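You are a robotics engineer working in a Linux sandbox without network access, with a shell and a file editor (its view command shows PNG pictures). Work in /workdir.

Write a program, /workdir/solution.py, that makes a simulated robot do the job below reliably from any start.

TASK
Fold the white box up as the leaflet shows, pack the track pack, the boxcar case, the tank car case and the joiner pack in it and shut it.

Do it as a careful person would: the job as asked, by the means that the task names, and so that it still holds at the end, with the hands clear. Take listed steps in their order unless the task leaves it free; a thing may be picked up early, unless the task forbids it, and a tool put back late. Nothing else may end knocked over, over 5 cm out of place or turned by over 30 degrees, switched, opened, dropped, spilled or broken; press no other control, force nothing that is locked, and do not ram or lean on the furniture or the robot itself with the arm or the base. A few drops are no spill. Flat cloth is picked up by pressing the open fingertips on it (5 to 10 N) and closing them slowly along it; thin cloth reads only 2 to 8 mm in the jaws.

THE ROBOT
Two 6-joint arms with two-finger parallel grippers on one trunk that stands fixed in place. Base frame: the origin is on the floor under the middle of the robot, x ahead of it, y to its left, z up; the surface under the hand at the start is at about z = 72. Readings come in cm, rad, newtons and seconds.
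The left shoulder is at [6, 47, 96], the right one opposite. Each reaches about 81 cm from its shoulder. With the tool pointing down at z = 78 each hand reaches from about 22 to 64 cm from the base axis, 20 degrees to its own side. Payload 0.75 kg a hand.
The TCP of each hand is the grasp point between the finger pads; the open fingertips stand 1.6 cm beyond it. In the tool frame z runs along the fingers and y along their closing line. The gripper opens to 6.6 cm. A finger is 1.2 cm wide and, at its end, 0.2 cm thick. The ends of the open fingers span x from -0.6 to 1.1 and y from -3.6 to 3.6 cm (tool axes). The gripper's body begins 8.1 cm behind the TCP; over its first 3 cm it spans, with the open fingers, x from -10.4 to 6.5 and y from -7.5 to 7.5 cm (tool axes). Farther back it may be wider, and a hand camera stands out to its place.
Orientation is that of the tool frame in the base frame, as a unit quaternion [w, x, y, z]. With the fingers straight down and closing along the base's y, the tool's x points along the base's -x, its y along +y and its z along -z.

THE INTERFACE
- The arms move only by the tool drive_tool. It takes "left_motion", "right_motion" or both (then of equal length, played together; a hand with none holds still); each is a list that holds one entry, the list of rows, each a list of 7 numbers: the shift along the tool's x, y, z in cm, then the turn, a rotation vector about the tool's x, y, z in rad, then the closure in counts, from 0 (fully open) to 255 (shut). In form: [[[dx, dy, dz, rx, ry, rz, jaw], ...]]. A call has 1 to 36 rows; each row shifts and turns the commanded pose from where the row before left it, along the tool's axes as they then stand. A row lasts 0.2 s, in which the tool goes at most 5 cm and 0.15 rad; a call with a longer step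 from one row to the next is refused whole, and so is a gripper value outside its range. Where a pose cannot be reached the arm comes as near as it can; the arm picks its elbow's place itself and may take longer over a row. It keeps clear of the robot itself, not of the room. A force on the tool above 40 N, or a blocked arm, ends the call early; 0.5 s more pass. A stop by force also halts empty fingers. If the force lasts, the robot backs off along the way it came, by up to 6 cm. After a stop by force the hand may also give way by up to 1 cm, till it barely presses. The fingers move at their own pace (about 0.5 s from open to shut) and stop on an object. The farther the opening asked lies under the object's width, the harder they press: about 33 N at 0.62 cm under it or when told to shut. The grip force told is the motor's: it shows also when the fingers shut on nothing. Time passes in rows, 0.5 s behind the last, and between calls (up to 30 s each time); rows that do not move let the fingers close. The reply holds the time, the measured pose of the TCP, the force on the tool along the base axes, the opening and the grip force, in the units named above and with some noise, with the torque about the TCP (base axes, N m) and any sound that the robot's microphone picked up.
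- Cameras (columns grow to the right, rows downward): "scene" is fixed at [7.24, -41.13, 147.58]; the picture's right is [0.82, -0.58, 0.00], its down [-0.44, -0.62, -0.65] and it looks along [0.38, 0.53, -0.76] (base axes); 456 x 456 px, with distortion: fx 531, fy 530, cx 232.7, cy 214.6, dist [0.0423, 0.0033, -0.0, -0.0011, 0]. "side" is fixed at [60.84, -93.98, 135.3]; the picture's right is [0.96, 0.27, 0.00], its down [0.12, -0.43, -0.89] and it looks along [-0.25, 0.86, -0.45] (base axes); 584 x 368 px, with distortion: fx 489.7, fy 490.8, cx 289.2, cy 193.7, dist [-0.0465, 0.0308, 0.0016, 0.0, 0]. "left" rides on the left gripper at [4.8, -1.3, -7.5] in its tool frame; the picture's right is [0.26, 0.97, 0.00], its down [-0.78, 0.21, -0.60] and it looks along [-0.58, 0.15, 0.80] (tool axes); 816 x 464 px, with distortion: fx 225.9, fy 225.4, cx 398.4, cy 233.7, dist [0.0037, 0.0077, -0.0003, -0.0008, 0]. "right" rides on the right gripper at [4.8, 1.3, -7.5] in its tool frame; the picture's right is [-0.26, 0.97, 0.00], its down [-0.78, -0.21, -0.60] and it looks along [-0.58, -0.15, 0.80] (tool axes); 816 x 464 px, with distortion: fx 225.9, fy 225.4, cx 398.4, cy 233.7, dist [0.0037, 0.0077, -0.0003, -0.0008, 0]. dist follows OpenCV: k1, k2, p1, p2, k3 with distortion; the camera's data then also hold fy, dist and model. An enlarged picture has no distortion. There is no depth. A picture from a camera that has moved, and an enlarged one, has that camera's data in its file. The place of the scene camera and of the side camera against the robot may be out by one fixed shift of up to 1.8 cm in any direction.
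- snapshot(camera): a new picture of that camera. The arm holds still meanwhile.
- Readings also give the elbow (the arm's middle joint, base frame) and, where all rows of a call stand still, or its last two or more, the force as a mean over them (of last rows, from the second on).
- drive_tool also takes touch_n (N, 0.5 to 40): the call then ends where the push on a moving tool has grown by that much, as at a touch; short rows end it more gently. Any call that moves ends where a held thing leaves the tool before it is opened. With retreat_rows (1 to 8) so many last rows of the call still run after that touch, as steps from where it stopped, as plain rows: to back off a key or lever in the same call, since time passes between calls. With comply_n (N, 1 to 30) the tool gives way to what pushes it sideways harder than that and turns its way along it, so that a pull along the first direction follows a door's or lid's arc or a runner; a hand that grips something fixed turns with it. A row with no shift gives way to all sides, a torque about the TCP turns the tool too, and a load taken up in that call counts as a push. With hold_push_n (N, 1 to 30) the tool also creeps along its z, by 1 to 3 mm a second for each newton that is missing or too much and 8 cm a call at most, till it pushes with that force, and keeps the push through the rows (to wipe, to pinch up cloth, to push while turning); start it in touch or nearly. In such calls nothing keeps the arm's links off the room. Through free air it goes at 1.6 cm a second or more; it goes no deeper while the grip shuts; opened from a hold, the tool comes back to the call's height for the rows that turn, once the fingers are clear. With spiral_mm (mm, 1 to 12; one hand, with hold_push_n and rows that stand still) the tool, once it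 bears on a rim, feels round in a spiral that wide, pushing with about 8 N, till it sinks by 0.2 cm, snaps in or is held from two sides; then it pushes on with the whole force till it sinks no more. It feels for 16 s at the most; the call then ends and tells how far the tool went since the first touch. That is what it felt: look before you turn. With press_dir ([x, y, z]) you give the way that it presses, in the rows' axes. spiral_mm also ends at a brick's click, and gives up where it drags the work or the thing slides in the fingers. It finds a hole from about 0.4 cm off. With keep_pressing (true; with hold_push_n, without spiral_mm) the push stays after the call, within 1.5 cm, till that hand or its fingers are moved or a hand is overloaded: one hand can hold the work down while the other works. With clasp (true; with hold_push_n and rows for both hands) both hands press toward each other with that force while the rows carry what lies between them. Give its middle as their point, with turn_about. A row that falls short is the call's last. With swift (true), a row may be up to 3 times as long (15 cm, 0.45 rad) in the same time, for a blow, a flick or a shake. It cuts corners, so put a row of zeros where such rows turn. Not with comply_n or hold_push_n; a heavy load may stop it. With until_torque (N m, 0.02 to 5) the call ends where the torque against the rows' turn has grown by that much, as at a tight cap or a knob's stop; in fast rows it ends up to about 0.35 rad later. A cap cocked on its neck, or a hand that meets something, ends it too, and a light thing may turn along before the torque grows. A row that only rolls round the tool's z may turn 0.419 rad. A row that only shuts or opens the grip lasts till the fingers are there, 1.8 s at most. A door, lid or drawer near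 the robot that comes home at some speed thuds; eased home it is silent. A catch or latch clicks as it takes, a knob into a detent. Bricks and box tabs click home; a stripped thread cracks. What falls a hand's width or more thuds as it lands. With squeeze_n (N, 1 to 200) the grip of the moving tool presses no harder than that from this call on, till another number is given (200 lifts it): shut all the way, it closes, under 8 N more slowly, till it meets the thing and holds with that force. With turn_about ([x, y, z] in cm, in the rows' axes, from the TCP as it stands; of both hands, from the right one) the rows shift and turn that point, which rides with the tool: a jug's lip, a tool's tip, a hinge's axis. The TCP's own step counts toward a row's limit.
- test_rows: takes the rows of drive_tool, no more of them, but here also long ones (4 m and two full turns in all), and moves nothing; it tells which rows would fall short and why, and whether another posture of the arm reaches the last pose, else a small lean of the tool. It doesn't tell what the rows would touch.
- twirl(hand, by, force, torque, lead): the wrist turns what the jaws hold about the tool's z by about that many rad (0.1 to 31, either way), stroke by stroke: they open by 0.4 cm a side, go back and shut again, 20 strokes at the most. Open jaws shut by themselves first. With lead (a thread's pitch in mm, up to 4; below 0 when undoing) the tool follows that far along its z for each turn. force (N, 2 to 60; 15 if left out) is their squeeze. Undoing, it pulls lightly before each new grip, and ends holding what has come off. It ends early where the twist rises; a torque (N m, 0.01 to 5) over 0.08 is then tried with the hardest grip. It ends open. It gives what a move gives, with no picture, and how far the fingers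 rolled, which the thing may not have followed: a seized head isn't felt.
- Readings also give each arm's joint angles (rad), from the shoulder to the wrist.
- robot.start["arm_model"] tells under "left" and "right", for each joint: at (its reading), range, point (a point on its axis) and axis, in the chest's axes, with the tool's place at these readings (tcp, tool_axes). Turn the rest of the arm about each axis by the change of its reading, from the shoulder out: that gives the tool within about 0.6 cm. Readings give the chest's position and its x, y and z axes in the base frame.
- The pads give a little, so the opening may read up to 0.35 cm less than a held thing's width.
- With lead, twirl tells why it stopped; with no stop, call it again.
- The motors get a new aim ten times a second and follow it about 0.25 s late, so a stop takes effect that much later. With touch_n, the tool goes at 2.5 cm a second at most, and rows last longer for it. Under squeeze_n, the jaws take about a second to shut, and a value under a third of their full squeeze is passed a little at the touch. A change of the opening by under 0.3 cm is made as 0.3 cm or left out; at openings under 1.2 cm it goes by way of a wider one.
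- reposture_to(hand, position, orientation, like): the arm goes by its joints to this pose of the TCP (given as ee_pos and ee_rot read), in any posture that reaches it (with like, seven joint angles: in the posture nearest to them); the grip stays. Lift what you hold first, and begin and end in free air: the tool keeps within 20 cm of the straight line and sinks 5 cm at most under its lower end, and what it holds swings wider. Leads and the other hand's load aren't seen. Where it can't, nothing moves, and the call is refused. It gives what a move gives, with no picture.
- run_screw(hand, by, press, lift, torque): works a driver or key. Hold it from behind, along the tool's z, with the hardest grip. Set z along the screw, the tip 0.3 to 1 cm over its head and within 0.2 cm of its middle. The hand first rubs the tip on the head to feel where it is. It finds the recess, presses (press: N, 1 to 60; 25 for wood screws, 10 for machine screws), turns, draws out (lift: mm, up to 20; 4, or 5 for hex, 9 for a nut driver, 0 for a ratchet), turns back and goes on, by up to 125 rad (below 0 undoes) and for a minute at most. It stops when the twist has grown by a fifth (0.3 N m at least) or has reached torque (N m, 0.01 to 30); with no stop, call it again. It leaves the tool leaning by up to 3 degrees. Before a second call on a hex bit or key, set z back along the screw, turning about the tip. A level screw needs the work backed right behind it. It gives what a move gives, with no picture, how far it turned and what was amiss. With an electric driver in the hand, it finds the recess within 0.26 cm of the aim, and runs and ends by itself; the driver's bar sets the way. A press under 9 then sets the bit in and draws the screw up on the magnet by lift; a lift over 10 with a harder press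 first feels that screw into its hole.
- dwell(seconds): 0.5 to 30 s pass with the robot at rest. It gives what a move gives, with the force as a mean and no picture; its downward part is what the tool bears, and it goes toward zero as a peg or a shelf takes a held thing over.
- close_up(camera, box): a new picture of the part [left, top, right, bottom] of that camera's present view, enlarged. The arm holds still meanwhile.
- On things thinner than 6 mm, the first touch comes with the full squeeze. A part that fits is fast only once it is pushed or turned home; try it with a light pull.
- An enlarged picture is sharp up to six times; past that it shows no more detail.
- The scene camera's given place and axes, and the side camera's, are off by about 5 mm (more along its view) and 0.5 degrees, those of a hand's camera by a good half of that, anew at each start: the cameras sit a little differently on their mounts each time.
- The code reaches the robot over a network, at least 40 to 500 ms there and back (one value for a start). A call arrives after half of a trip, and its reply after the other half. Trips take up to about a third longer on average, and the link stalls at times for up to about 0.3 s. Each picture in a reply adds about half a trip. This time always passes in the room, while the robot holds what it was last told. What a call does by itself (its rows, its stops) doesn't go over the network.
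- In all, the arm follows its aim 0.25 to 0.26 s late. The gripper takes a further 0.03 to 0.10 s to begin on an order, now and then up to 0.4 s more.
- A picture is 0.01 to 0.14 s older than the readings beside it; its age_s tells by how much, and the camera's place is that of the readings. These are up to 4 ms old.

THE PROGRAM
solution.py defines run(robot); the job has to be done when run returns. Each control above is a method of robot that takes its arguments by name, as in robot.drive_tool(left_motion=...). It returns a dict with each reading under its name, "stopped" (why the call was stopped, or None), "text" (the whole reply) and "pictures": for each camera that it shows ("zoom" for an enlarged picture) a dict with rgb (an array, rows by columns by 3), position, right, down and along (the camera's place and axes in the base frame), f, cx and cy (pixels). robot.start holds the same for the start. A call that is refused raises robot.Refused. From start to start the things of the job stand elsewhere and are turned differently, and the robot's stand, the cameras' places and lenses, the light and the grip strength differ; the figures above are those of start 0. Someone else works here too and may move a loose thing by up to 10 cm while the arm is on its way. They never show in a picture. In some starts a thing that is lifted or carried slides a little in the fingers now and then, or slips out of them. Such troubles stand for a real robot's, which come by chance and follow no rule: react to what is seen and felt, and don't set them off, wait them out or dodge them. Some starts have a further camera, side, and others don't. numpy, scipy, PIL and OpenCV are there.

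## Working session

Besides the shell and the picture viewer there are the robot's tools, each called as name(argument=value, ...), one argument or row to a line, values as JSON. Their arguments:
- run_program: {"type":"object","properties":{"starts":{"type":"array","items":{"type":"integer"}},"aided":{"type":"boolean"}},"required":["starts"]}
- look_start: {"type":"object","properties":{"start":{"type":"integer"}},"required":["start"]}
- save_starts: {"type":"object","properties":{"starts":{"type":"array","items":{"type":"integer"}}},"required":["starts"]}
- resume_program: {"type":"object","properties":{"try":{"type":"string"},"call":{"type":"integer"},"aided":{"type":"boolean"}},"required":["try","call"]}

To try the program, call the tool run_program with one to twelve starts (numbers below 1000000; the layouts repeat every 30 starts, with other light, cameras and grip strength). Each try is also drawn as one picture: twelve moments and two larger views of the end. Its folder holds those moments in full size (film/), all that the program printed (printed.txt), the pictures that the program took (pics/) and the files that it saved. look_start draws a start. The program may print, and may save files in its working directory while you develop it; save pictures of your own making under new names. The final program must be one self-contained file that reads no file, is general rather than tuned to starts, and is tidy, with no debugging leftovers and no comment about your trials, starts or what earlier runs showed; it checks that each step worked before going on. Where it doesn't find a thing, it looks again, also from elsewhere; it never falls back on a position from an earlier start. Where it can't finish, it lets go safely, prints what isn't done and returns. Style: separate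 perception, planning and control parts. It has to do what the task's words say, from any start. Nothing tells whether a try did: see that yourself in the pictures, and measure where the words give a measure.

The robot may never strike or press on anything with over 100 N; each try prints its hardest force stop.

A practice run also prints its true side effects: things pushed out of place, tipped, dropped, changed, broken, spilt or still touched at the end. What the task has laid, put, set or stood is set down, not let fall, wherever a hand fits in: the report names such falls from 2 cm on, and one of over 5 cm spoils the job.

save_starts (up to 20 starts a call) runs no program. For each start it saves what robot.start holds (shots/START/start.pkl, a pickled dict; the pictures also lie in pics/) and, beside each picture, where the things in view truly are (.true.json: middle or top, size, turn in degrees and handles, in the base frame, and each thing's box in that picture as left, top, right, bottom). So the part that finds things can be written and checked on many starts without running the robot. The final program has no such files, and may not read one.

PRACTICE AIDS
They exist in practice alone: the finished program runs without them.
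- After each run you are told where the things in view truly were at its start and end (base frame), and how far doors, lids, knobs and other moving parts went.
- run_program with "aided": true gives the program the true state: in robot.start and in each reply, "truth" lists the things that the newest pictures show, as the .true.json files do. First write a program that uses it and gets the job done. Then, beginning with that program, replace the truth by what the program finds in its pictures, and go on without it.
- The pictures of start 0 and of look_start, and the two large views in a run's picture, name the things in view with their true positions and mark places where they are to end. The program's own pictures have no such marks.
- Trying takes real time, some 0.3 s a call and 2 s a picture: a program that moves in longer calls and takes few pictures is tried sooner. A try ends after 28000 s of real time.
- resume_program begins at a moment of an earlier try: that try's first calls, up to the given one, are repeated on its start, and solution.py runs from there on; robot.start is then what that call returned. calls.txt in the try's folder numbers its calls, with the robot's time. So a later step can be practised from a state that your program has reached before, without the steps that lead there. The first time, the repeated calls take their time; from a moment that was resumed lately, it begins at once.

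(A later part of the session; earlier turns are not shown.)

```bash
cd /workdir && wc -l dev/f/*.py && ls tools dev
```

```text
  220 dev/f/a_geometry.py
  509 dev/f/b_perception.py
  543 dev/f/c_planning.py
  194 dev/f/d_control.py
  545 dev/f/e_job.py
 2011 total
dev:
a1.py
a10.py
a11.py
a12.py
a13.py
a14.py
a15.py
a2.py
a3.py
a4.py
a5.py
a6.py
a7.py
a8.py
a9.py
box0.py
cal61.pkl
cal_0.pkl
cal_11.pkl
cal_14.pkl
cal_20.pkl
cal_24.pkl
cal_29.pkl
cal_6.pkl
cal_8.pkl
e1.py
e10.py
e11.py
e12.py
e13.py
e14.py
e15.py
e16.py
e17.py
e18.py
e19.py
e2.py
e20.py
e21.py
e22.py
e23.py
e24.py
e25.py
e26.py
e27.py
e28.py
e29.py
e3.py
e30.py
e31.py
e32.py
e33.py
e34.py
e35.py
e36.py
e37.py
e38.py
e4.py
e5.py
e6.py
e7.py
e8.py
e9.py
err15.pkl
err6.pkl
f
fit0.py
hook.py
hy.py
k3.py
kin0.py
lib0.py
lib1.py
lib2.py
m3.py
mk.sh
mk2.sh
model15.py
p3.py
p3_run060.py
rooms.pkl
s1.py
v1.py
v10.py
v11.py
v12.py
v13.py
v2.py
v3.py
v4.py
v5.py
v6.py
v7.py
v8.py
v9.py

tools:
ang.py
catches.py
data.py
ev.py
ev2.py
last.sh
mock.py
mont.py
obs.py
rd.py
sim.py
smoke.py
top.py
truth.py
```

```bash
cd /workdir && cat dev/f/a_geometry.py dev/f/c_planning.py
```

```text
"""Folds the white mailer box, packs the four packs into it and shuts it.

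Lengths are in cm, forces in N and the angles of creases in degrees. Points are given in the base frame, but with
z counted from the table top. A hand's pose is that of the point between its fingertips.

Parts: geometry (arms, box), perception (hand cameras), planning (poses, places), control (arms), the job's steps.
"""
import copy
import functools
import itertools
import re

import cv2
import numpy as np
from scipy import ndimage, signal
from scipy.spatial.transform import Rotation

# ======================================================================================================================
# Geometry
# ======================================================================================================================

X, Y, Z = np.eye(3)
TABLE = 72.0 * Z
TIP = 1.6
OPEN = 6.59
DOWN = np.diag([-1.0, 1.0, -1.0])


class Trouble(Exception):
    """A move or a look did not go as planned."""


def sind(angle):
    return np.sin(np.radians(angle))


def cosd(angle):
    return np.cos(np.radians(angle))


def unit(v):
    return np.asarray(v, float) / np.linalg.norm(v)


def cross(a, b):
    return np.array([a[1] * b[2] - a[2] * b[1], a[2] * b[0] - a[0] * b[2], a[0] * b[1] - a[1] * b[0]], float)


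def rotation(vector):
    return cv2.Rodrigues(np.asarray(vector, float))[0]


def turn(axis, angle):
    return rotation(np.radians(angle) * np.asarray(axis, float))


def rotvec(R):
    return Rotation.from_matrix(R).as_rotvec()


def heading(v):
    return np.degrees(np.arctan2(v[1], v[0]))


def tool(closing, along=-Z):
    """Orientation of a hand whose fingers point along `along` and close along `closing`."""
    z = unit(along)
    y = unit(closing - z * (closing @ z))
    return np.stack([cross(y, z), y, z], 1)


def steps(start, end, size):
    """Values from just after `start` to `end`, at most `size` apart."""
    return np.linspace(start, end, max(1, int(np.ceil(abs(end - start) / size))) + 1)[1:]


def grid(*axes):
    return np.stack(np.meshgrid(*axes, indexing='ij'), -1).reshape(-1, len(axes))


class Kinematics:
    """One arm: waist, shoulder, elbow and a spherical wrist. Joint angles are always those that the arm reads."""

    JOINTS = [0, 1, 3, 4, 5, 6]

    def __init__(self, model, chest):
        at, points = np.array(model['at'])[self.JOINTS], np.array(model['point'])[self.JOINTS] + chest
        self.range = np.array(model['range'])[self.JOINTS]
        self.shoulder, self.lean, self.offsets = points[1], np.eye(3), np.zeros(6)
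        self.sign = np.sign(model['axis'][0][2])
        self.upper, self.fore = np.linalg.norm(points[2] - points[1]), np.linalg.norm(points[4] - points[2])
        self.hand = np.linalg.norm(np.array(model['tcp']) + chest - points[4]) + TIP
        self.crook = np.arccos((points[2] - points[1])[2] / self.upper) - at[1]
        self.range[2], self.range[4, 0] = (self.crook + 0.15, 2.78), 0.15

    def skewed(self, offsets, shift, lean):
        """The same arm with its joints' zeros off, and its base shifted and leaning."""
        arm = copy.copy(self)
        arm.offsets, arm.shoulder, arm.lean = offsets, self.shoulder + shift, rotation([*lean, 0])
        return arm

    def chain(self, q):
        """The hand's pose, and a point on each joint's axis with that axis."""
        q, spin = q + self.offsets, Z * self.sign
        waist = self.lean @ rotation(spin * q[0])
        fore = waist @ rotation(Y * (q[1] + q[2]))
        rolled = fore @ rotation(spin * q[3])
        R = rolled @ rotation(Y * q[4]) @ rotation(spin * q[5])
        elbow = self.shoulder + self.upper * (waist @ rotation(Y * (q[1] + self.crook)))[:, 2]
        wrist = elbow + self.fore * fore[:, 2]
        points = np.array([self.shoulder, self.shoulder, elbow, wrist, wrist, wrist])
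        axes = np.array([spin, waist[:, 1], waist[:, 1], fore @ spin, rolled[:, 1], R @ spin])
        return wrist + self.hand * R[:, 2], R, points, axes

    def forward(self, q):
        return self.chain(q)[:2]

    def inverse(self, p, R):
        """Joint angles with the elbow up, for one pose or a stack of them; nan where out of reach."""
        d, R = (p - self.hand * R[..., 2] - self.shoulder) @ self.lean, self.lean.T @ R
        r = np.linalg.norm(d, axis=-1)
        azimuth, dip = np.arctan2(d[..., 1], d[..., 0]), np.arccos(d[..., 2] / r)
        with np.errstate(invalid='ignore'):
            up = dip - np.arccos((r * r + self.upper ** 2 - self.fore ** 2) / (2 * r * self.upper))
            fore = dip + np.arccos((r * r + self.fore ** 2 - self.upper ** 2) / (2 * r * self.fore))
        ca, sa, cf, sf = (a[..., None] for a in (np.cos(azimuth), np.sin(azimuth), np.cos(fore), np.sin(fore)))
        out = ca * R[..., 0, :] + sa * R[..., 1, :]
        wx, wy, wz = cf * out - sf * R[..., 2, :], ca * R[..., 1, :] - sa * R[..., 0, :], sf * out + cf * R[..., 2, :]
        return np.stack([self.sign * azimuth, up - self.crook, fore - up + self.crook,
                         self.sign * np.arctan2(wy[..., 2], wx[..., 2]), np.arccos(np.clip(wz[..., 2], -1, 1)),
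                         self.sign * np.arctan2(wz[..., 1], -wz[..., 0])], -1) - self.offsets

    def margin(self, q):
        """How far the joints are from their limits, from the stretched elbow and from the straight wrist."""
        return np.nan_to_num(np.minimum(q - self.range[:, 0], self.range[:, 1] - q).min(-1), nan=-1.0)


def mirror(outline):
    return [(-u, v) for u, v in outline]


def both(half):
    return half + mirror(half)[::-1]


# The blank: u runs across it, v toward the lid. Each panel: its parent, a point on its crease, the way from the
# crease out over the panel, and its outline.
SIDE = [(9.1, -8.22), (14.35, -8.22), (14.35, 8.22), (9.1, 8.22)]
FRONT_EAR = [(9.37, -8.22), (14.2, -8.22), (14.2, -12.3), (13.2, -14.3), (9.37, -14.3)]
BACK_EAR = [(9.37, 8.22), (14.2, 8.22), (14.2, 12.0), (13.2, 13.9), (9.37, 13.9)]
WING = [(8.8, 14.1), (9.8, 14.4), (10.7, 15.0), (12.0, 16.5), (13.45, 19.0), (13.45, 27.85), (8.8, 29.6)]
PANELS = {
    'floor': (None, (0, 0), (1, 0), both([(9.1, -8.45), (9.1, 8.45)])),
    'right side': ('floor', (9.1, 0), (1, 0), SIDE),
    'left side': ('floor', (-9.1, 0), (-1, 0), mirror(SIDE)),
    'right front ear': ('right side', (11.8, -8.22), (0, -1), FRONT_EAR),
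    'left front ear': ('left side', (-11.8, -8.22), (0, -1), mirror(FRONT_EAR)),
    'right back ear': ('right side', (11.8, 8.22), (0, 1), BACK_EAR),
    'left back ear': ('left side', (-11.8, 8.22), (0, 1), mirror(BACK_EAR)),
    'front wall': ('floor', (0, -8.45), (0, -1), both([(9.22, -8.45), (9.22, -13.65)])),
    'wall top': ('front wall', (0, -13.65), (0, -1), both([(8.93, -13.65), (8.93, -14.13)])),
    'inner wall': ('wall top', (0, -14.13), (0, -1),
                   both([(8.9, -14.13), (8.6, -19.28), (6.8, -19.28), (6.6, -19.47), (3.5, -19.47), (3.3, -19.28)])),
    'back wall': ('floor', (0, 8.45), (0, 1), both([(9.22, 8.45), (9.22, 13.69)])),
    'lid': ('back wall', (0, 13.69), (0, 1), both([(8.8, 13.69), (8.8, 30.0)])),
    'right lid wing': ('lid', (8.8, 23), (1, 0), WING),
    'left lid wing': ('lid', (-8.8, 23), (-1, 0), mirror(WING)),
    'lid flap': ('lid', (0, 30.0), (0, 1), both([(8.55, 30.0), (7.3, 34.6)])),
}
HALF_CARD = 0.08


class Box:
    """The box's place (x, y, yaw) and the angle of each crease, all reached by name."""

    def __init__(self, x=0.0, y=0.0, yaw=0.0, state=None):
        self.state = {**dict.fromkeys(PANELS, 0.0), **(state or {}), 'x': x, 'y': y, 'yaw': yaw}
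        self.R, self.origin, self.frames = turn(Z, yaw), np.array([x, y, 0.0]), {}

    def __getitem__(self, name):
        return self.state[name]

    @property
    def place(self):
        return np.array([self['x'], self['y'], self['yaw']])

    def but(self, changes):
        state = {**self.state, **changes}
        return Box(state['x'], state['y'], state['yaw'], state)

    def moved(self, place):
        return Box(*place, self.state)

    def at(self, u, v, z=0.0):
        return self.origin + self.R @ [u, v, z]

    def local(self, points):
        return (points - self.origin) @ self.R

    def frame(self, name):
        """Rotation and shift that take the flat blank's coordinates of a panel to where it is now."""
        if name not in self.frames:
            parent, pivot, out, _ = PANELS[name]
            if parent is None:
                self.frames[name] = self.R, self.at(0, 0, HALF_CARD)
            else:
                (R, t), crease = self.frame(parent), np.array([*pivot, 0.0])
                fold = turn([out[1], -out[0], 0], self[name])
                self.frames[name] = R @ fold, t + R @ (crease - fold @ crease)
        return self.frames[name]

    def on(self, name, u, v, off=0.0):
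        """A point of a panel, `off` from its middle plane toward the inside of the box."""
        R, t = self.frame(name)
        return t + R @ [u, v, off]

    def corners(self):
        return np.array([self.on(name, *point) for name, panel in PANELS.items() for point in panel[3]])


# ======================================================================================================================
# Planning
# ======================================================================================================================

JAW = np.array([(0.9, 0.2, 0), (-0.2, 0.2, 0), (1.7, 1.2, -3.5), (-1.4, 1.2, -3.5), (2.5, 2.3, -7), (-2.5, 2.3, -7)])
BODY = np.r_[grid([-2.4, 2.4], [-7.2, 7.2], [-10.5]), grid([-10.4, 6.5], [-2, 2], [-9.7]), [(-12, 0, -14), (6.5, 0, -13)],
             grid([-3.3, 3.3], [-3.3, 3.3], [-15, -22])]
PLACES = grid(np.arange(28, 57, 1.5), np.arange(-8, 42, 2.0), np.arange(-40, 46, 5.0))
EASY = 2.5


def hand_points(w):
    jaw = JAW + [0, w / 2, 0]
    return np.r_[jaw, jaw * [1, -1, 1], BODY]


def leaning(box, lean, side=0.0):
    """Closing along v, with the fingers pointing toward +v by `lean` and toward +u by `side`."""
    return box.R @ turn(Y, -side) @ turn(X, lean) @ DOWN


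def lifted(goal, height):
    return {**goal, 'p': goal['p'] + height * Z}


def backed(goal, distance):
    return {**goal, 'p': goal['p'] - distance * goal['R'][:, 2]}


def apart(hands, other):
    """Roughly how far each of a stack of hands (as points) is from another hand."""
    return np.linalg.norm(hands[..., None, :] - other, axis=-1).min((1, 2)) - 4


def crowding(goals, other):
    """By how much a hand at any of these goals comes too near to the other hand at its goal."""
    hands = np.array([goal['p'] + hand_points(goal.get('w', 0)) @ goal['R'].T for goal in [other, *goals]])
    return max(0, 1.5 - apart(hands[1:], hands[0]).min())


class Way:
    """One way for the hands to do a step. `poses` lists, arm by arm, the poses that decide whether it can be done."""

    cost = 0.0

    def __init__(self, **choices):
        vars(self).update(choices)

    @classmethod
    def all(cls, **choices):
        return [cls(**dict(zip(choices, values))) for values in itertools.product(*choices.values())]


class Drag(Way):
    """The open fingertips press on the flat blank to drag it."""

    def pose(self, box, z=0.1):
        return dict(p=box.at(0, 5, z), R=box.R @ turn(Z, self.spin) @ DOWN, w=OPEN)

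    def poses(self, box):
        return [(self.arm, [self.pose(box, 6), self.pose(box)])]


class Pinch(Way):
    """The jaws hold a standing side wall (`side` is 1 for the right one); `roll` lifts that side of the box."""

    @property
    def cost(self):
        return abs(self.lean) / 60 + 0.2 * (self.arm.name == 'right')

    def pose(self, box, z=3.3, roll=0.0):
        raised = turn(box.R[:, 1], -self.side * roll)
        return dict(p=box.at(-9.1 * self.side, self.v) + raised @ box.R @ [18.2 * self.side, 0, z],
                    R=raised @ box.R @ turn(X, self.lean) @ tool(self.flip * X))

    def poses(self, box):
        return [(self.arm, [dict(self.pose(box, z), w=3.0) for z in (7.5, 3.3)])]


class Straddle(Way):
    """One fingertip holds the card down inside a crease that lies on the table; the other one bends the flap up."""

    @property
    def cost(self):
        return abs(self.along) / 20 + 0.8 * (self.arm.name == 'right')

    def aim(self, box):
        _, pivot, out, outline = PANELS[self.name]
        self.length = ((np.array(outline) - pivot) @ out).max()
        self.out = box.R @ [*out, 0]
        self.axis = cross(self.out, Z)
        self.crease = box.at(*pivot) + self.along * self.axis
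        return self

    def tool(self, roll):
        return turn(self.axis, roll) @ tool(self.flip * self.out)

    def pose(self, inside, roll, span, z=0.0):
        """The inner fingertip stands `inside` the crease, the outer one `span` from it along the ray at `roll`."""
        ray = turn(self.axis, roll) @ self.out
        return dict(p=self.crease - inside * self.out + z * Z + ray * span / 2, R=self.tool(roll))

    def poses(self, box):
        self.aim(box)
        keys = (0.7, -3, OPEN, 7), (0.7, -3, OPEN, 0), (1.2, 23, 6, 0), (1.2, 46, 5.8, 0), (3.3, 46, 1, 0)
        return [(self.arm, [dict(self.pose(*key), w=key[2]) for key in keys])]


class Pin(Way):
    """The shut fingertips hold the flat front flap down, away from the ears on `side`."""

    @property
    def cost(self):
        return self.tilt / 100

    def pose(self, box):
        R = box.R @ turn(Z, self.toward) @ turn(Y, -self.tilt) @ DOWN
        return dict(p=box.at(-7.2 * self.side, -17.8, 0.2), R=R, w=0.0)

    def poses(self, box):
        return [(self.arm, [lifted(self.pose(box), 6), self.pose(box)])]


class Twist(Way):
    """The jaws hold an ear from above and swing it round its crease, while the other hand pins the box."""

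    def cost(self):
        return self.pin.cost + crowding([self.pose(Box(), angle) for angle in range(-30, 161, 10)], self.pin.pose(Box()))

    @property
    def name(self):
        return f"{'right' if self.side > 0 else 'left'} {'back' if self.end > 0 else 'front'} ear"

    def pose(self, box, angle, z=3.3):
        way = box.R @ [-self.side * sind(angle), self.end * cosd(angle), 0]
        return dict(p=box.at(9.1 * self.side, 8.22 * self.end, z) + 4.3 * way, R=tool(self.flip * cross(Z, way)))

    def poses(self, box):
        swing = [dict(self.pose(box, *key), w=2.5) for key in ((-33, 7.5), (-33,), (30,), (95,), (164,))]
        return [(self.arm, swing), *self.pin.poses(box)]


class Curl(Way):
    """The left hand holds the box by its right wall; the right one curls the front flap over and squeezes it home.

    Each key: the share of the way from the box's first place to its second, u and v (from the crease) and z of the
    inner fingertip, the tool's lean and side tilt, and the opening.
    """

    UNDER = (0, 5.5, -12.5, 2.0, 45, 0, 0), (0, 5.5, -9.9, 2.0, 45, 0, 0)
    RISE = (0, 5, -9, 3, 45, 0, 0), (0.15, 4, -7.5, 4.3, 45, 0, 0), (0.4, 3, -5.5, 6.2, 45, 0, 1.5), (0.7, 1.5, -3, 7.8, 45, 0, 3)
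< truncated lines 373-492 >
... swept = abs(self.spot[1] - np.sign(self.lean) * (4.5 * sind(abs(self.lean)) + 2) / cosd(self.lean))
        return abs(self.lean) / 100 + abs(self.roll) / 12 + 9 * (swept > 7.6)

    def take(self, place, base):
        R = turn(Z, place[2] - self.spot[2] + self.half) @ turn(Y, self.roll) @ turn(X, self.lean) @ tool(self.flip * X)
        height = base + max(self.DEPTH, 0.3 + abs(sind(self.roll)) * (self.width + 2) / 2)
        return dict(p=np.r_[place[:2], height], R=R, w=min(OPEN, self.width + 2.2))

    def put(self, box):
        return dict(p=box.at(*self.spot[:2], self.take(np.zeros(3), 2 * HALF_CARD)['p'][2]),
                    R=box.R @ turn(X, self.lean) @ tool(self.flip * X))

    def poses(self, box):
        return [(self.arm, [dict(lifted(self.put(box), z), w=self.width + 0.8) for z in (self.CARRY, 0)])]


class Room:
    """What stands around the work: the table's edge, the wall, the leaflet, the board, the packs and the robot's deck."""

    def __init__(self, edge, wall, leaflet):
        self.edge, self.wall, self.leaflet, self.slabs = edge, wall, Box(*leaflet), {}

    def gaps(self, points, ignore=()):
        """Roughly how far each point is from the nearest of these things."""
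        x, y, z = np.moveaxis(points, -1, 0)
        a, b, _ = np.moveaxis(self.leaflet.local(points), -1, 0)
        deck = np.maximum(x - 18, z - 11.7)
        gaps = [np.where((z < 5.8) & (x > 9), np.maximum(deck, 1), deck), self.wall - y,
                np.maximum(np.maximum(0.45 * z - 0.9 * a, np.abs(b) - 21), z - 26.5)]
        for name, (place, base) in self.slabs.items():
            if name not in ignore:
                length, width, height = PACKS.get(name, BOARD).size
                a, b, _ = np.moveaxis(np.abs(Box(*place).local(points)), -1, 0)
                gaps.append(np.maximum(np.maximum(a - length / 2, b - width / 2), 2 * (z - base - height)))
        return np.min(gaps, 0)

    def ease(self, arm, p, R, w, ignore=()):
        """How much room an arm has in each of a stack of poses: cm, or tenths of a rad at its joints. And the joints."""
        q = arm.kin.inverse(p, R)
        ease = np.minimum(10 * arm.kin.margin(q), EASY)
        fine = ease > -0.5
        points = p[fine][:, None] + hand_points(w) @ np.swapaxes(R[fine], 1, 2)
        footing = np.where(points[..., 2] < 0.5, points[..., 0] - self.edge, EASY)
        ease[fine] = np.minimum(ease[fine], np.minimum(self.gaps(points, ignore), footing).min(1, initial=EASY))
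        return ease, q

    def rate(self, way, places, paths, ignore=()):
        """How well a way would do with the frame of its paths at each of these places."""
        ratings = np.full(len(places), EASY if way.cost < EASY else -1)
        spins = Rotation.from_euler('z', places[:, 2:], degrees=True).as_matrix()
        for arm, goals in paths:
            last = np.full((len(places), 6), np.nan)
            for goal in goals:
                live = np.flatnonzero(ratings > -0.5)
                p = spins[live] @ goal['p'] + places[live] * [1, 1, 0]
                ease, q = self.ease(arm, p, spins[live] @ goal['R'], goal['w'], ignore)
                ratings[live] = np.minimum(ratings[live], np.where((np.abs(q - last[live]) > 2.3).any(1), -1, ease))
                last[live] = q
        return np.where(ratings > 0, ratings * (1 - way.cost / EASY), ratings - way.cost)

    def fitness(self, way, box, places=None):
        """How well a way would do with the box at each of these places, or where it is."""
        ratings = self.rate(way, box.place[None] if places is None else places, way.poses(box.moved((0, 0, 0))))
        return ratings[0] if places is None else ratings

    def rate_take(self, way):
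        """How well a way of stowing can take its pack from where it lies."""
        goals = [lifted(way.take(*self.slabs[way.name]), z) for z in (0, 3, 6, way.CARRY)]
        return self.rate(way, np.zeros((1, 3)), [(way.arm, goals)], (way.name, 'board'))[0]

    def best(self, ways, box, places=None):
        return np.max([self.fitness(way, box, places) for way in ways], 0)

    def choose(self, ways, box):
        ratings = [self.fitness(way, box) for way in ways]
        if max(ratings) < 0:
            raise Trouble('no hand can reach the work')
        return ways[np.argmax(ratings)]

    def space(self, box, places):
        """How much room the box itself has at each place."""
        points = border(box.moved((0, 0, 0)))[::3]
        return np.minimum(self.gaps(placed(points, places)).min(1), places[:, 0] - self.edge - 4)

    def site(self, box, needs, movers, near=None):
        """Where to have the box, so that each need can be met by one of its ways. A mover has to get it there."""
        near = box.place if near is None else near
        places = np.r_[[box.place], PLACES]
        if isinstance(movers[0], Drag):
            places = np.r_[[box.place], grid(np.unique(PLACES[:, 0]), np.unique(PLACES[:, 1]), [box['yaw']])]
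        ratings = np.full(len(places), EASY)
        for ways in needs:
            ratings = np.minimum(ratings, self.best(ways, box, places))
            keep = (ratings > 0) | (np.arange(len(places)) == 0)
            places, ratings = places[keep], ratings[keep]
        starts = [self.fitness(way, box) for way in movers]
        reach = np.max([np.minimum(start, self.fitness(way, box, places)) for way, start in zip(movers, starts) if start > 0]
                       or [0 * ratings - 1], 0)
        here = min(ratings[0], self.space(box, places[:1])[0] + 1)
        ratings = np.min([ratings, 2 * reach, self.space(box, places), self.space(box, (places + box.place) / 2) + 1], 0)
        ratings[0] = here
        merit = np.minimum(ratings, 2) - np.linalg.norm((places - near) * [1, 1, 0.3], axis=1) / 40
        merit[0] += 0.4
        if ratings.max() <= 0:
            raise Trouble('there is no room for the next step')
        return places[np.argmax(np.where(ratings > 0, merit, -np.inf))]


def overhead(hands, box, gap):
    """Whether each of a stack of hands (as points) keeps `gap` above whatever of the box is near it."""
    tall = border(box)[::3]
    tall = tall[tall[:, 2] > hands[..., 2].min() - gap]
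    near = np.linalg.norm(hands[..., None, :2] - tall[:, :2], axis=-1) < 7
    return ~(near & (hands[..., None, 2] < tall[:, 2] + gap)).any((1, 2))


def route(room, box, arm, goal, other):
    """Goals that lead the hand up, across by its joints and down to the goal, clear of the room, box and other hand."""
    w, middle = goal.get('w', arm.w), np.array([35, 28 if arm.name == 'left' else -24])

    def above(p, R, height, inward):
        for extra in (0, 2, 4, 7, 11):
            point = np.r_[p[:2] + inward * (middle - p[:2]), max(p[2], height)] + extra * unit(arm.kin.shoulder - p)
            q = arm.kin.inverse(point, R)
            if arm.kin.margin(q) > -0.02:
                return [dict(q=q, w=w)]
        return []

    def clearance(stops):
        path = [a['q'] + (b['q'] - a['q']) * t for a, b in zip(stops, stops[1:]) for t in np.linspace(0, 1, 9)]
        hands = np.array([p + hand_points(max(w, arm.w)) @ R.T for p, R in map(arm.kin.forward, path)])
        gap = min(room.gaps(hands).min(), hands[..., 2].min() - 3, apart(hands, other).min(), 1.5)
        return gap - 2 * (not overhead(hands, box, 1.5).all())

    ends, options = ((arm.p, arm.R), (goal['p'], goal['R'])), []
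    for height, inward in (7, 0), (10, 0), (15, 0), (12, 0.4), (22, 0), (22, 0.4), (22, 0.8), (29, 0.4), (29, 0.8):
        stops = above(*ends[0], height, 0) + above(*ends[1], height, 0)
        if len(stops) == 2:
            stops[1:1] = [stop for end in ends if inward for stop in above(*end, height, inward)]
            options.append((clearance(stops) - 0.01 * len(options), stops))
            if options[-1][0] > 1.2:
                break
    if not options:
        raise Trouble(f'the {arm.name} hand finds no way to {np.round(goal["p"])}')
    first, *rest = max(options, key=lambda option: option[0])[1]
    return [dict(p=arm.kin.forward(first['q'])[0], F=0 * Z), *rest, goal]


class Lookouts:
    """Poses from which an arm can look at the table."""

    def __init__(self, arm, room):
        p = grid(np.arange(24, 63, 6.0), np.arange(-34, 56, 6.0), (9.5, 16, 23, 30))
        bearings = Rotation.from_euler('z', np.arctan2(*(p - arm.kin.shoulder).T[1::-1])[:, None]).as_matrix()
        stances = [turn(Z, swing) @ turn(Y, -tilt) @ DOWN @ turn(Z, spin) for spin in range(-150, 151, 50)
                   for tilt, swing in ((0, 0), (25, 0), (25, 55), (25, -55), (45, 0), (45, 35), (45, -35))]
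        p, R = np.tile(p, (len(stances), 1)), np.concatenate([bearings @ stance for stance in stances])
        ease, q = room.ease(arm, p, R, OPEN)
        hands = p[:, None] + hand_points(OPEN) @ np.swapaxes(R, 1, 2)
        fine = (ease > 2) & (hands[..., 2].min(1) > 7.5) & (np.abs(q[:, 3]) < 1.3)
        self.arm, self.p, self.R, self.q, self.hands = arm, p[fine], R[fine], q[fine], hands[fine]

    def sights(self, points, sample):
        """From each pose: the lines of sight to these points, and which of them a view like `sample` would show."""
        position, axes = self.arm.eye.seat
        lines = (points - (self.p + self.R @ position)[:, None]).astype(np.float32)
        pixels = sample.project(lines @ (self.R @ axes).astype(np.float32), (np.float32(0), np.eye(3, dtype=np.float32)))
        inner = np.pad(~sample.fingers[12:-12, 12:-12], 12)
        return lines, sample.pick(inner, pixels)

    def seconds(self, q):
        change = np.abs(self.q - q)
        return np.maximum(3 * change[:, :3].sum(1), change[:, 3:].sum(1))

    def pick(self, merit, box, taken):
        """The best pose that keeps off the box and off the other hand."""
        for k in np.argsort(-merit)[:600]:
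            if overhead(self.hands[k:k + 1], box, 2.5)[0] and apart(self.hands[k:k + 1], taken)[0] > 8:
                return k
        raise Trouble(f'the {self.arm.name} hand has nowhere to look from')

    def goals(self, picks):
        return [dict(p=self.p[k], R=self.R[k], w=OPEN) for k in picks]

    def varied(self, box, sample, count):
        """Views of the flat blank in postures as unlike as can be."""
        _, seen = self.sights(placed(flat_outline()[0][::3], box.place[None])[0], sample)
        counts = seen.sum(1) * (self.p[:, 2] < 25)
        fine = np.flatnonzero(counts >= min(24, np.percentile(counts, 92)))
        q = self.q[fine] * [2, 2, 2, 1, 1, 0.6]
        picks = [np.linalg.norm(q - q.mean(0), axis=1).argmin()]
        while len(picks) < count:
            picks.append(np.linalg.norm(q[:, None] - q[picks], axis=2).min(1).argmax())
        rest, order = list(fine[picks]), []
        while rest:
            order.append(rest.pop(self.seconds(self.q[order[-1]] if order else self.arm.q)[rest].argmin()))
        return self.goals(order)

    def telling(self, box, names, sample, taken, earlier):
        """Two more overviews that tell most about the box's place and the named creases, for the way that they take."""
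        use = np.flatnonzero((RIM | family(['wall top', 'lid'])) & ~buried(box))[::4]
        points, R = border(box)[use], frames(box)[0][BORDER_PANEL[use]]
        outs = np.einsum('nij,nj->ni', R, BORDER_OUT[use])
        nudges = {'x': 0.1, 'y': 0.1, 'yaw': 0.5, **dict.fromkeys(names, 1.5)}
        motions = np.array([border(box.but({key: box[key] + size}))[use] - points for key, size in nudges.items()], np.float32)
        lines, seen = self.sights(points, sample)
        ranges, planes = np.linalg.norm(lines, axis=2), np.cross(lines, np.cross(outs, R[..., 2]).astype(np.float32))
        level = (np.abs(R[:, 2, 2]) > 0.6) & ((lines * R[..., 2]).sum(2) * np.sign(R[:, 2, 2]) < -0.4 * ranges)
        seen &= (ranges > 17) & (level | RIM[use] & ((lines * outs).sum(2) < -0.45 * ranges))
        gains = seen / np.hypot(ranges / 300, 0.1) / (np.linalg.norm(planes, axis=2) + 0.3 * ranges)
        J = np.einsum('cni,kni->ckn', planes * gains[..., None], motions)
        facts, known, picks = J @ np.swapaxes(J, 1, 2), np.eye(len(nudges)), []
        overview = 6 * (seen * np.minimum(1, 35 / ranges)).mean(1)
        for _ in range(2):
            merit = overview + np.linalg.slogdet(known + facts)[1] * 3 / len(nudges)
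            merit -= 0.3 * self.seconds(self.q[picks[-1]] if picks else self.arm.q)
            for p in [*earlier, *self.p[picks]]:
                merit[np.linalg.norm(self.p - p, axis=1) < 10] = -np.inf
            picks.append(self.pick(merit, box, taken))
            known = known + facts[picks[-1]]
        return self.goals(picks)

    def over(self, points, box, sample, taken, count):
        """Steep views of as many of these points as can be had, from places apart."""
        lines, seen = self.sights(points, sample)
        ranges, picks = np.linalg.norm(lines, axis=2), []
        worth = seen * (-lines[..., 2] / ranges) * np.minimum(1, 28 / ranges)
        need = np.ones(len(points))
        for _ in range(count):
            merit = worth @ need / len(points) - 0.015 * self.seconds(self.q[picks[-1]] if picks else self.arm.q)
            for k in picks:
                merit[np.linalg.norm(self.p - self.p[k], axis=1) < 10] = -np.inf
            picks.append(self.pick(merit, box, taken))
            need = need * (1 - 0.6 * worth[picks[-1]])
        return self.goals(picks)


class Repertoire:
    """All the ways to choose from, step by step."""

    def __init__(self, left, right):
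        self.left, self.right, self.arms = left, right, (left, right)

    def movers(self, box):
        sides = [side for side, name in ((1, 'right side'), (-1, 'left side')) if box[name] > 70]
        if not sides:
            return Drag.all(arm=self.arms, spin=(0, 90, 180, 270))
        return Pinch.all(arm=self.arms, side=sides, v=(-4, 4), lean=(0, -25, 25), flip=(1, -1))

    def straddles(self, name):
        span = 5 if name == 'lid flap' else 3
        return Straddle.all(arm=self.arms, name=[name], along=(0, -span, span), flip=(1, -1))

    def twists(self, side, end):
        pins = Pin.all(arm=[self.right], side=[side], toward=(45, 70) if side > 0 else (60, 85, 110), tilt=(20, 35, 48))
        return Twist.all(arm=[self.left], side=[side], end=[end], flip=(1, -1), pin=pins)

    def curls(self, first, pinches=None):
        pinches = pinches or Pinch.all(arm=[self.left], side=[1], v=(3, 5), lean=[0], flip=(1, -1))
        return Curl.all(arm=[self.right], first=[first], pinch=pinches, tilt=(22,) if first else (22, 30))

    def scoops(self):
        return Scoop.all(left=[self.left], right=[self.right], tilt=(25, 35))

    def shuts(self):
        return Shut.all(left=[self.left], right=[self.right], tilt=(0, 12, 24))

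    def stows(self, name, mirror):
        return Stow.all(arm=self.arms, name=[name], mirror=[mirror], lean=(0, 15, -15, 30, -30), flip=(1, -1),
                        half=(0, 180), roll=(0, 8, -8, 16, -16))
```

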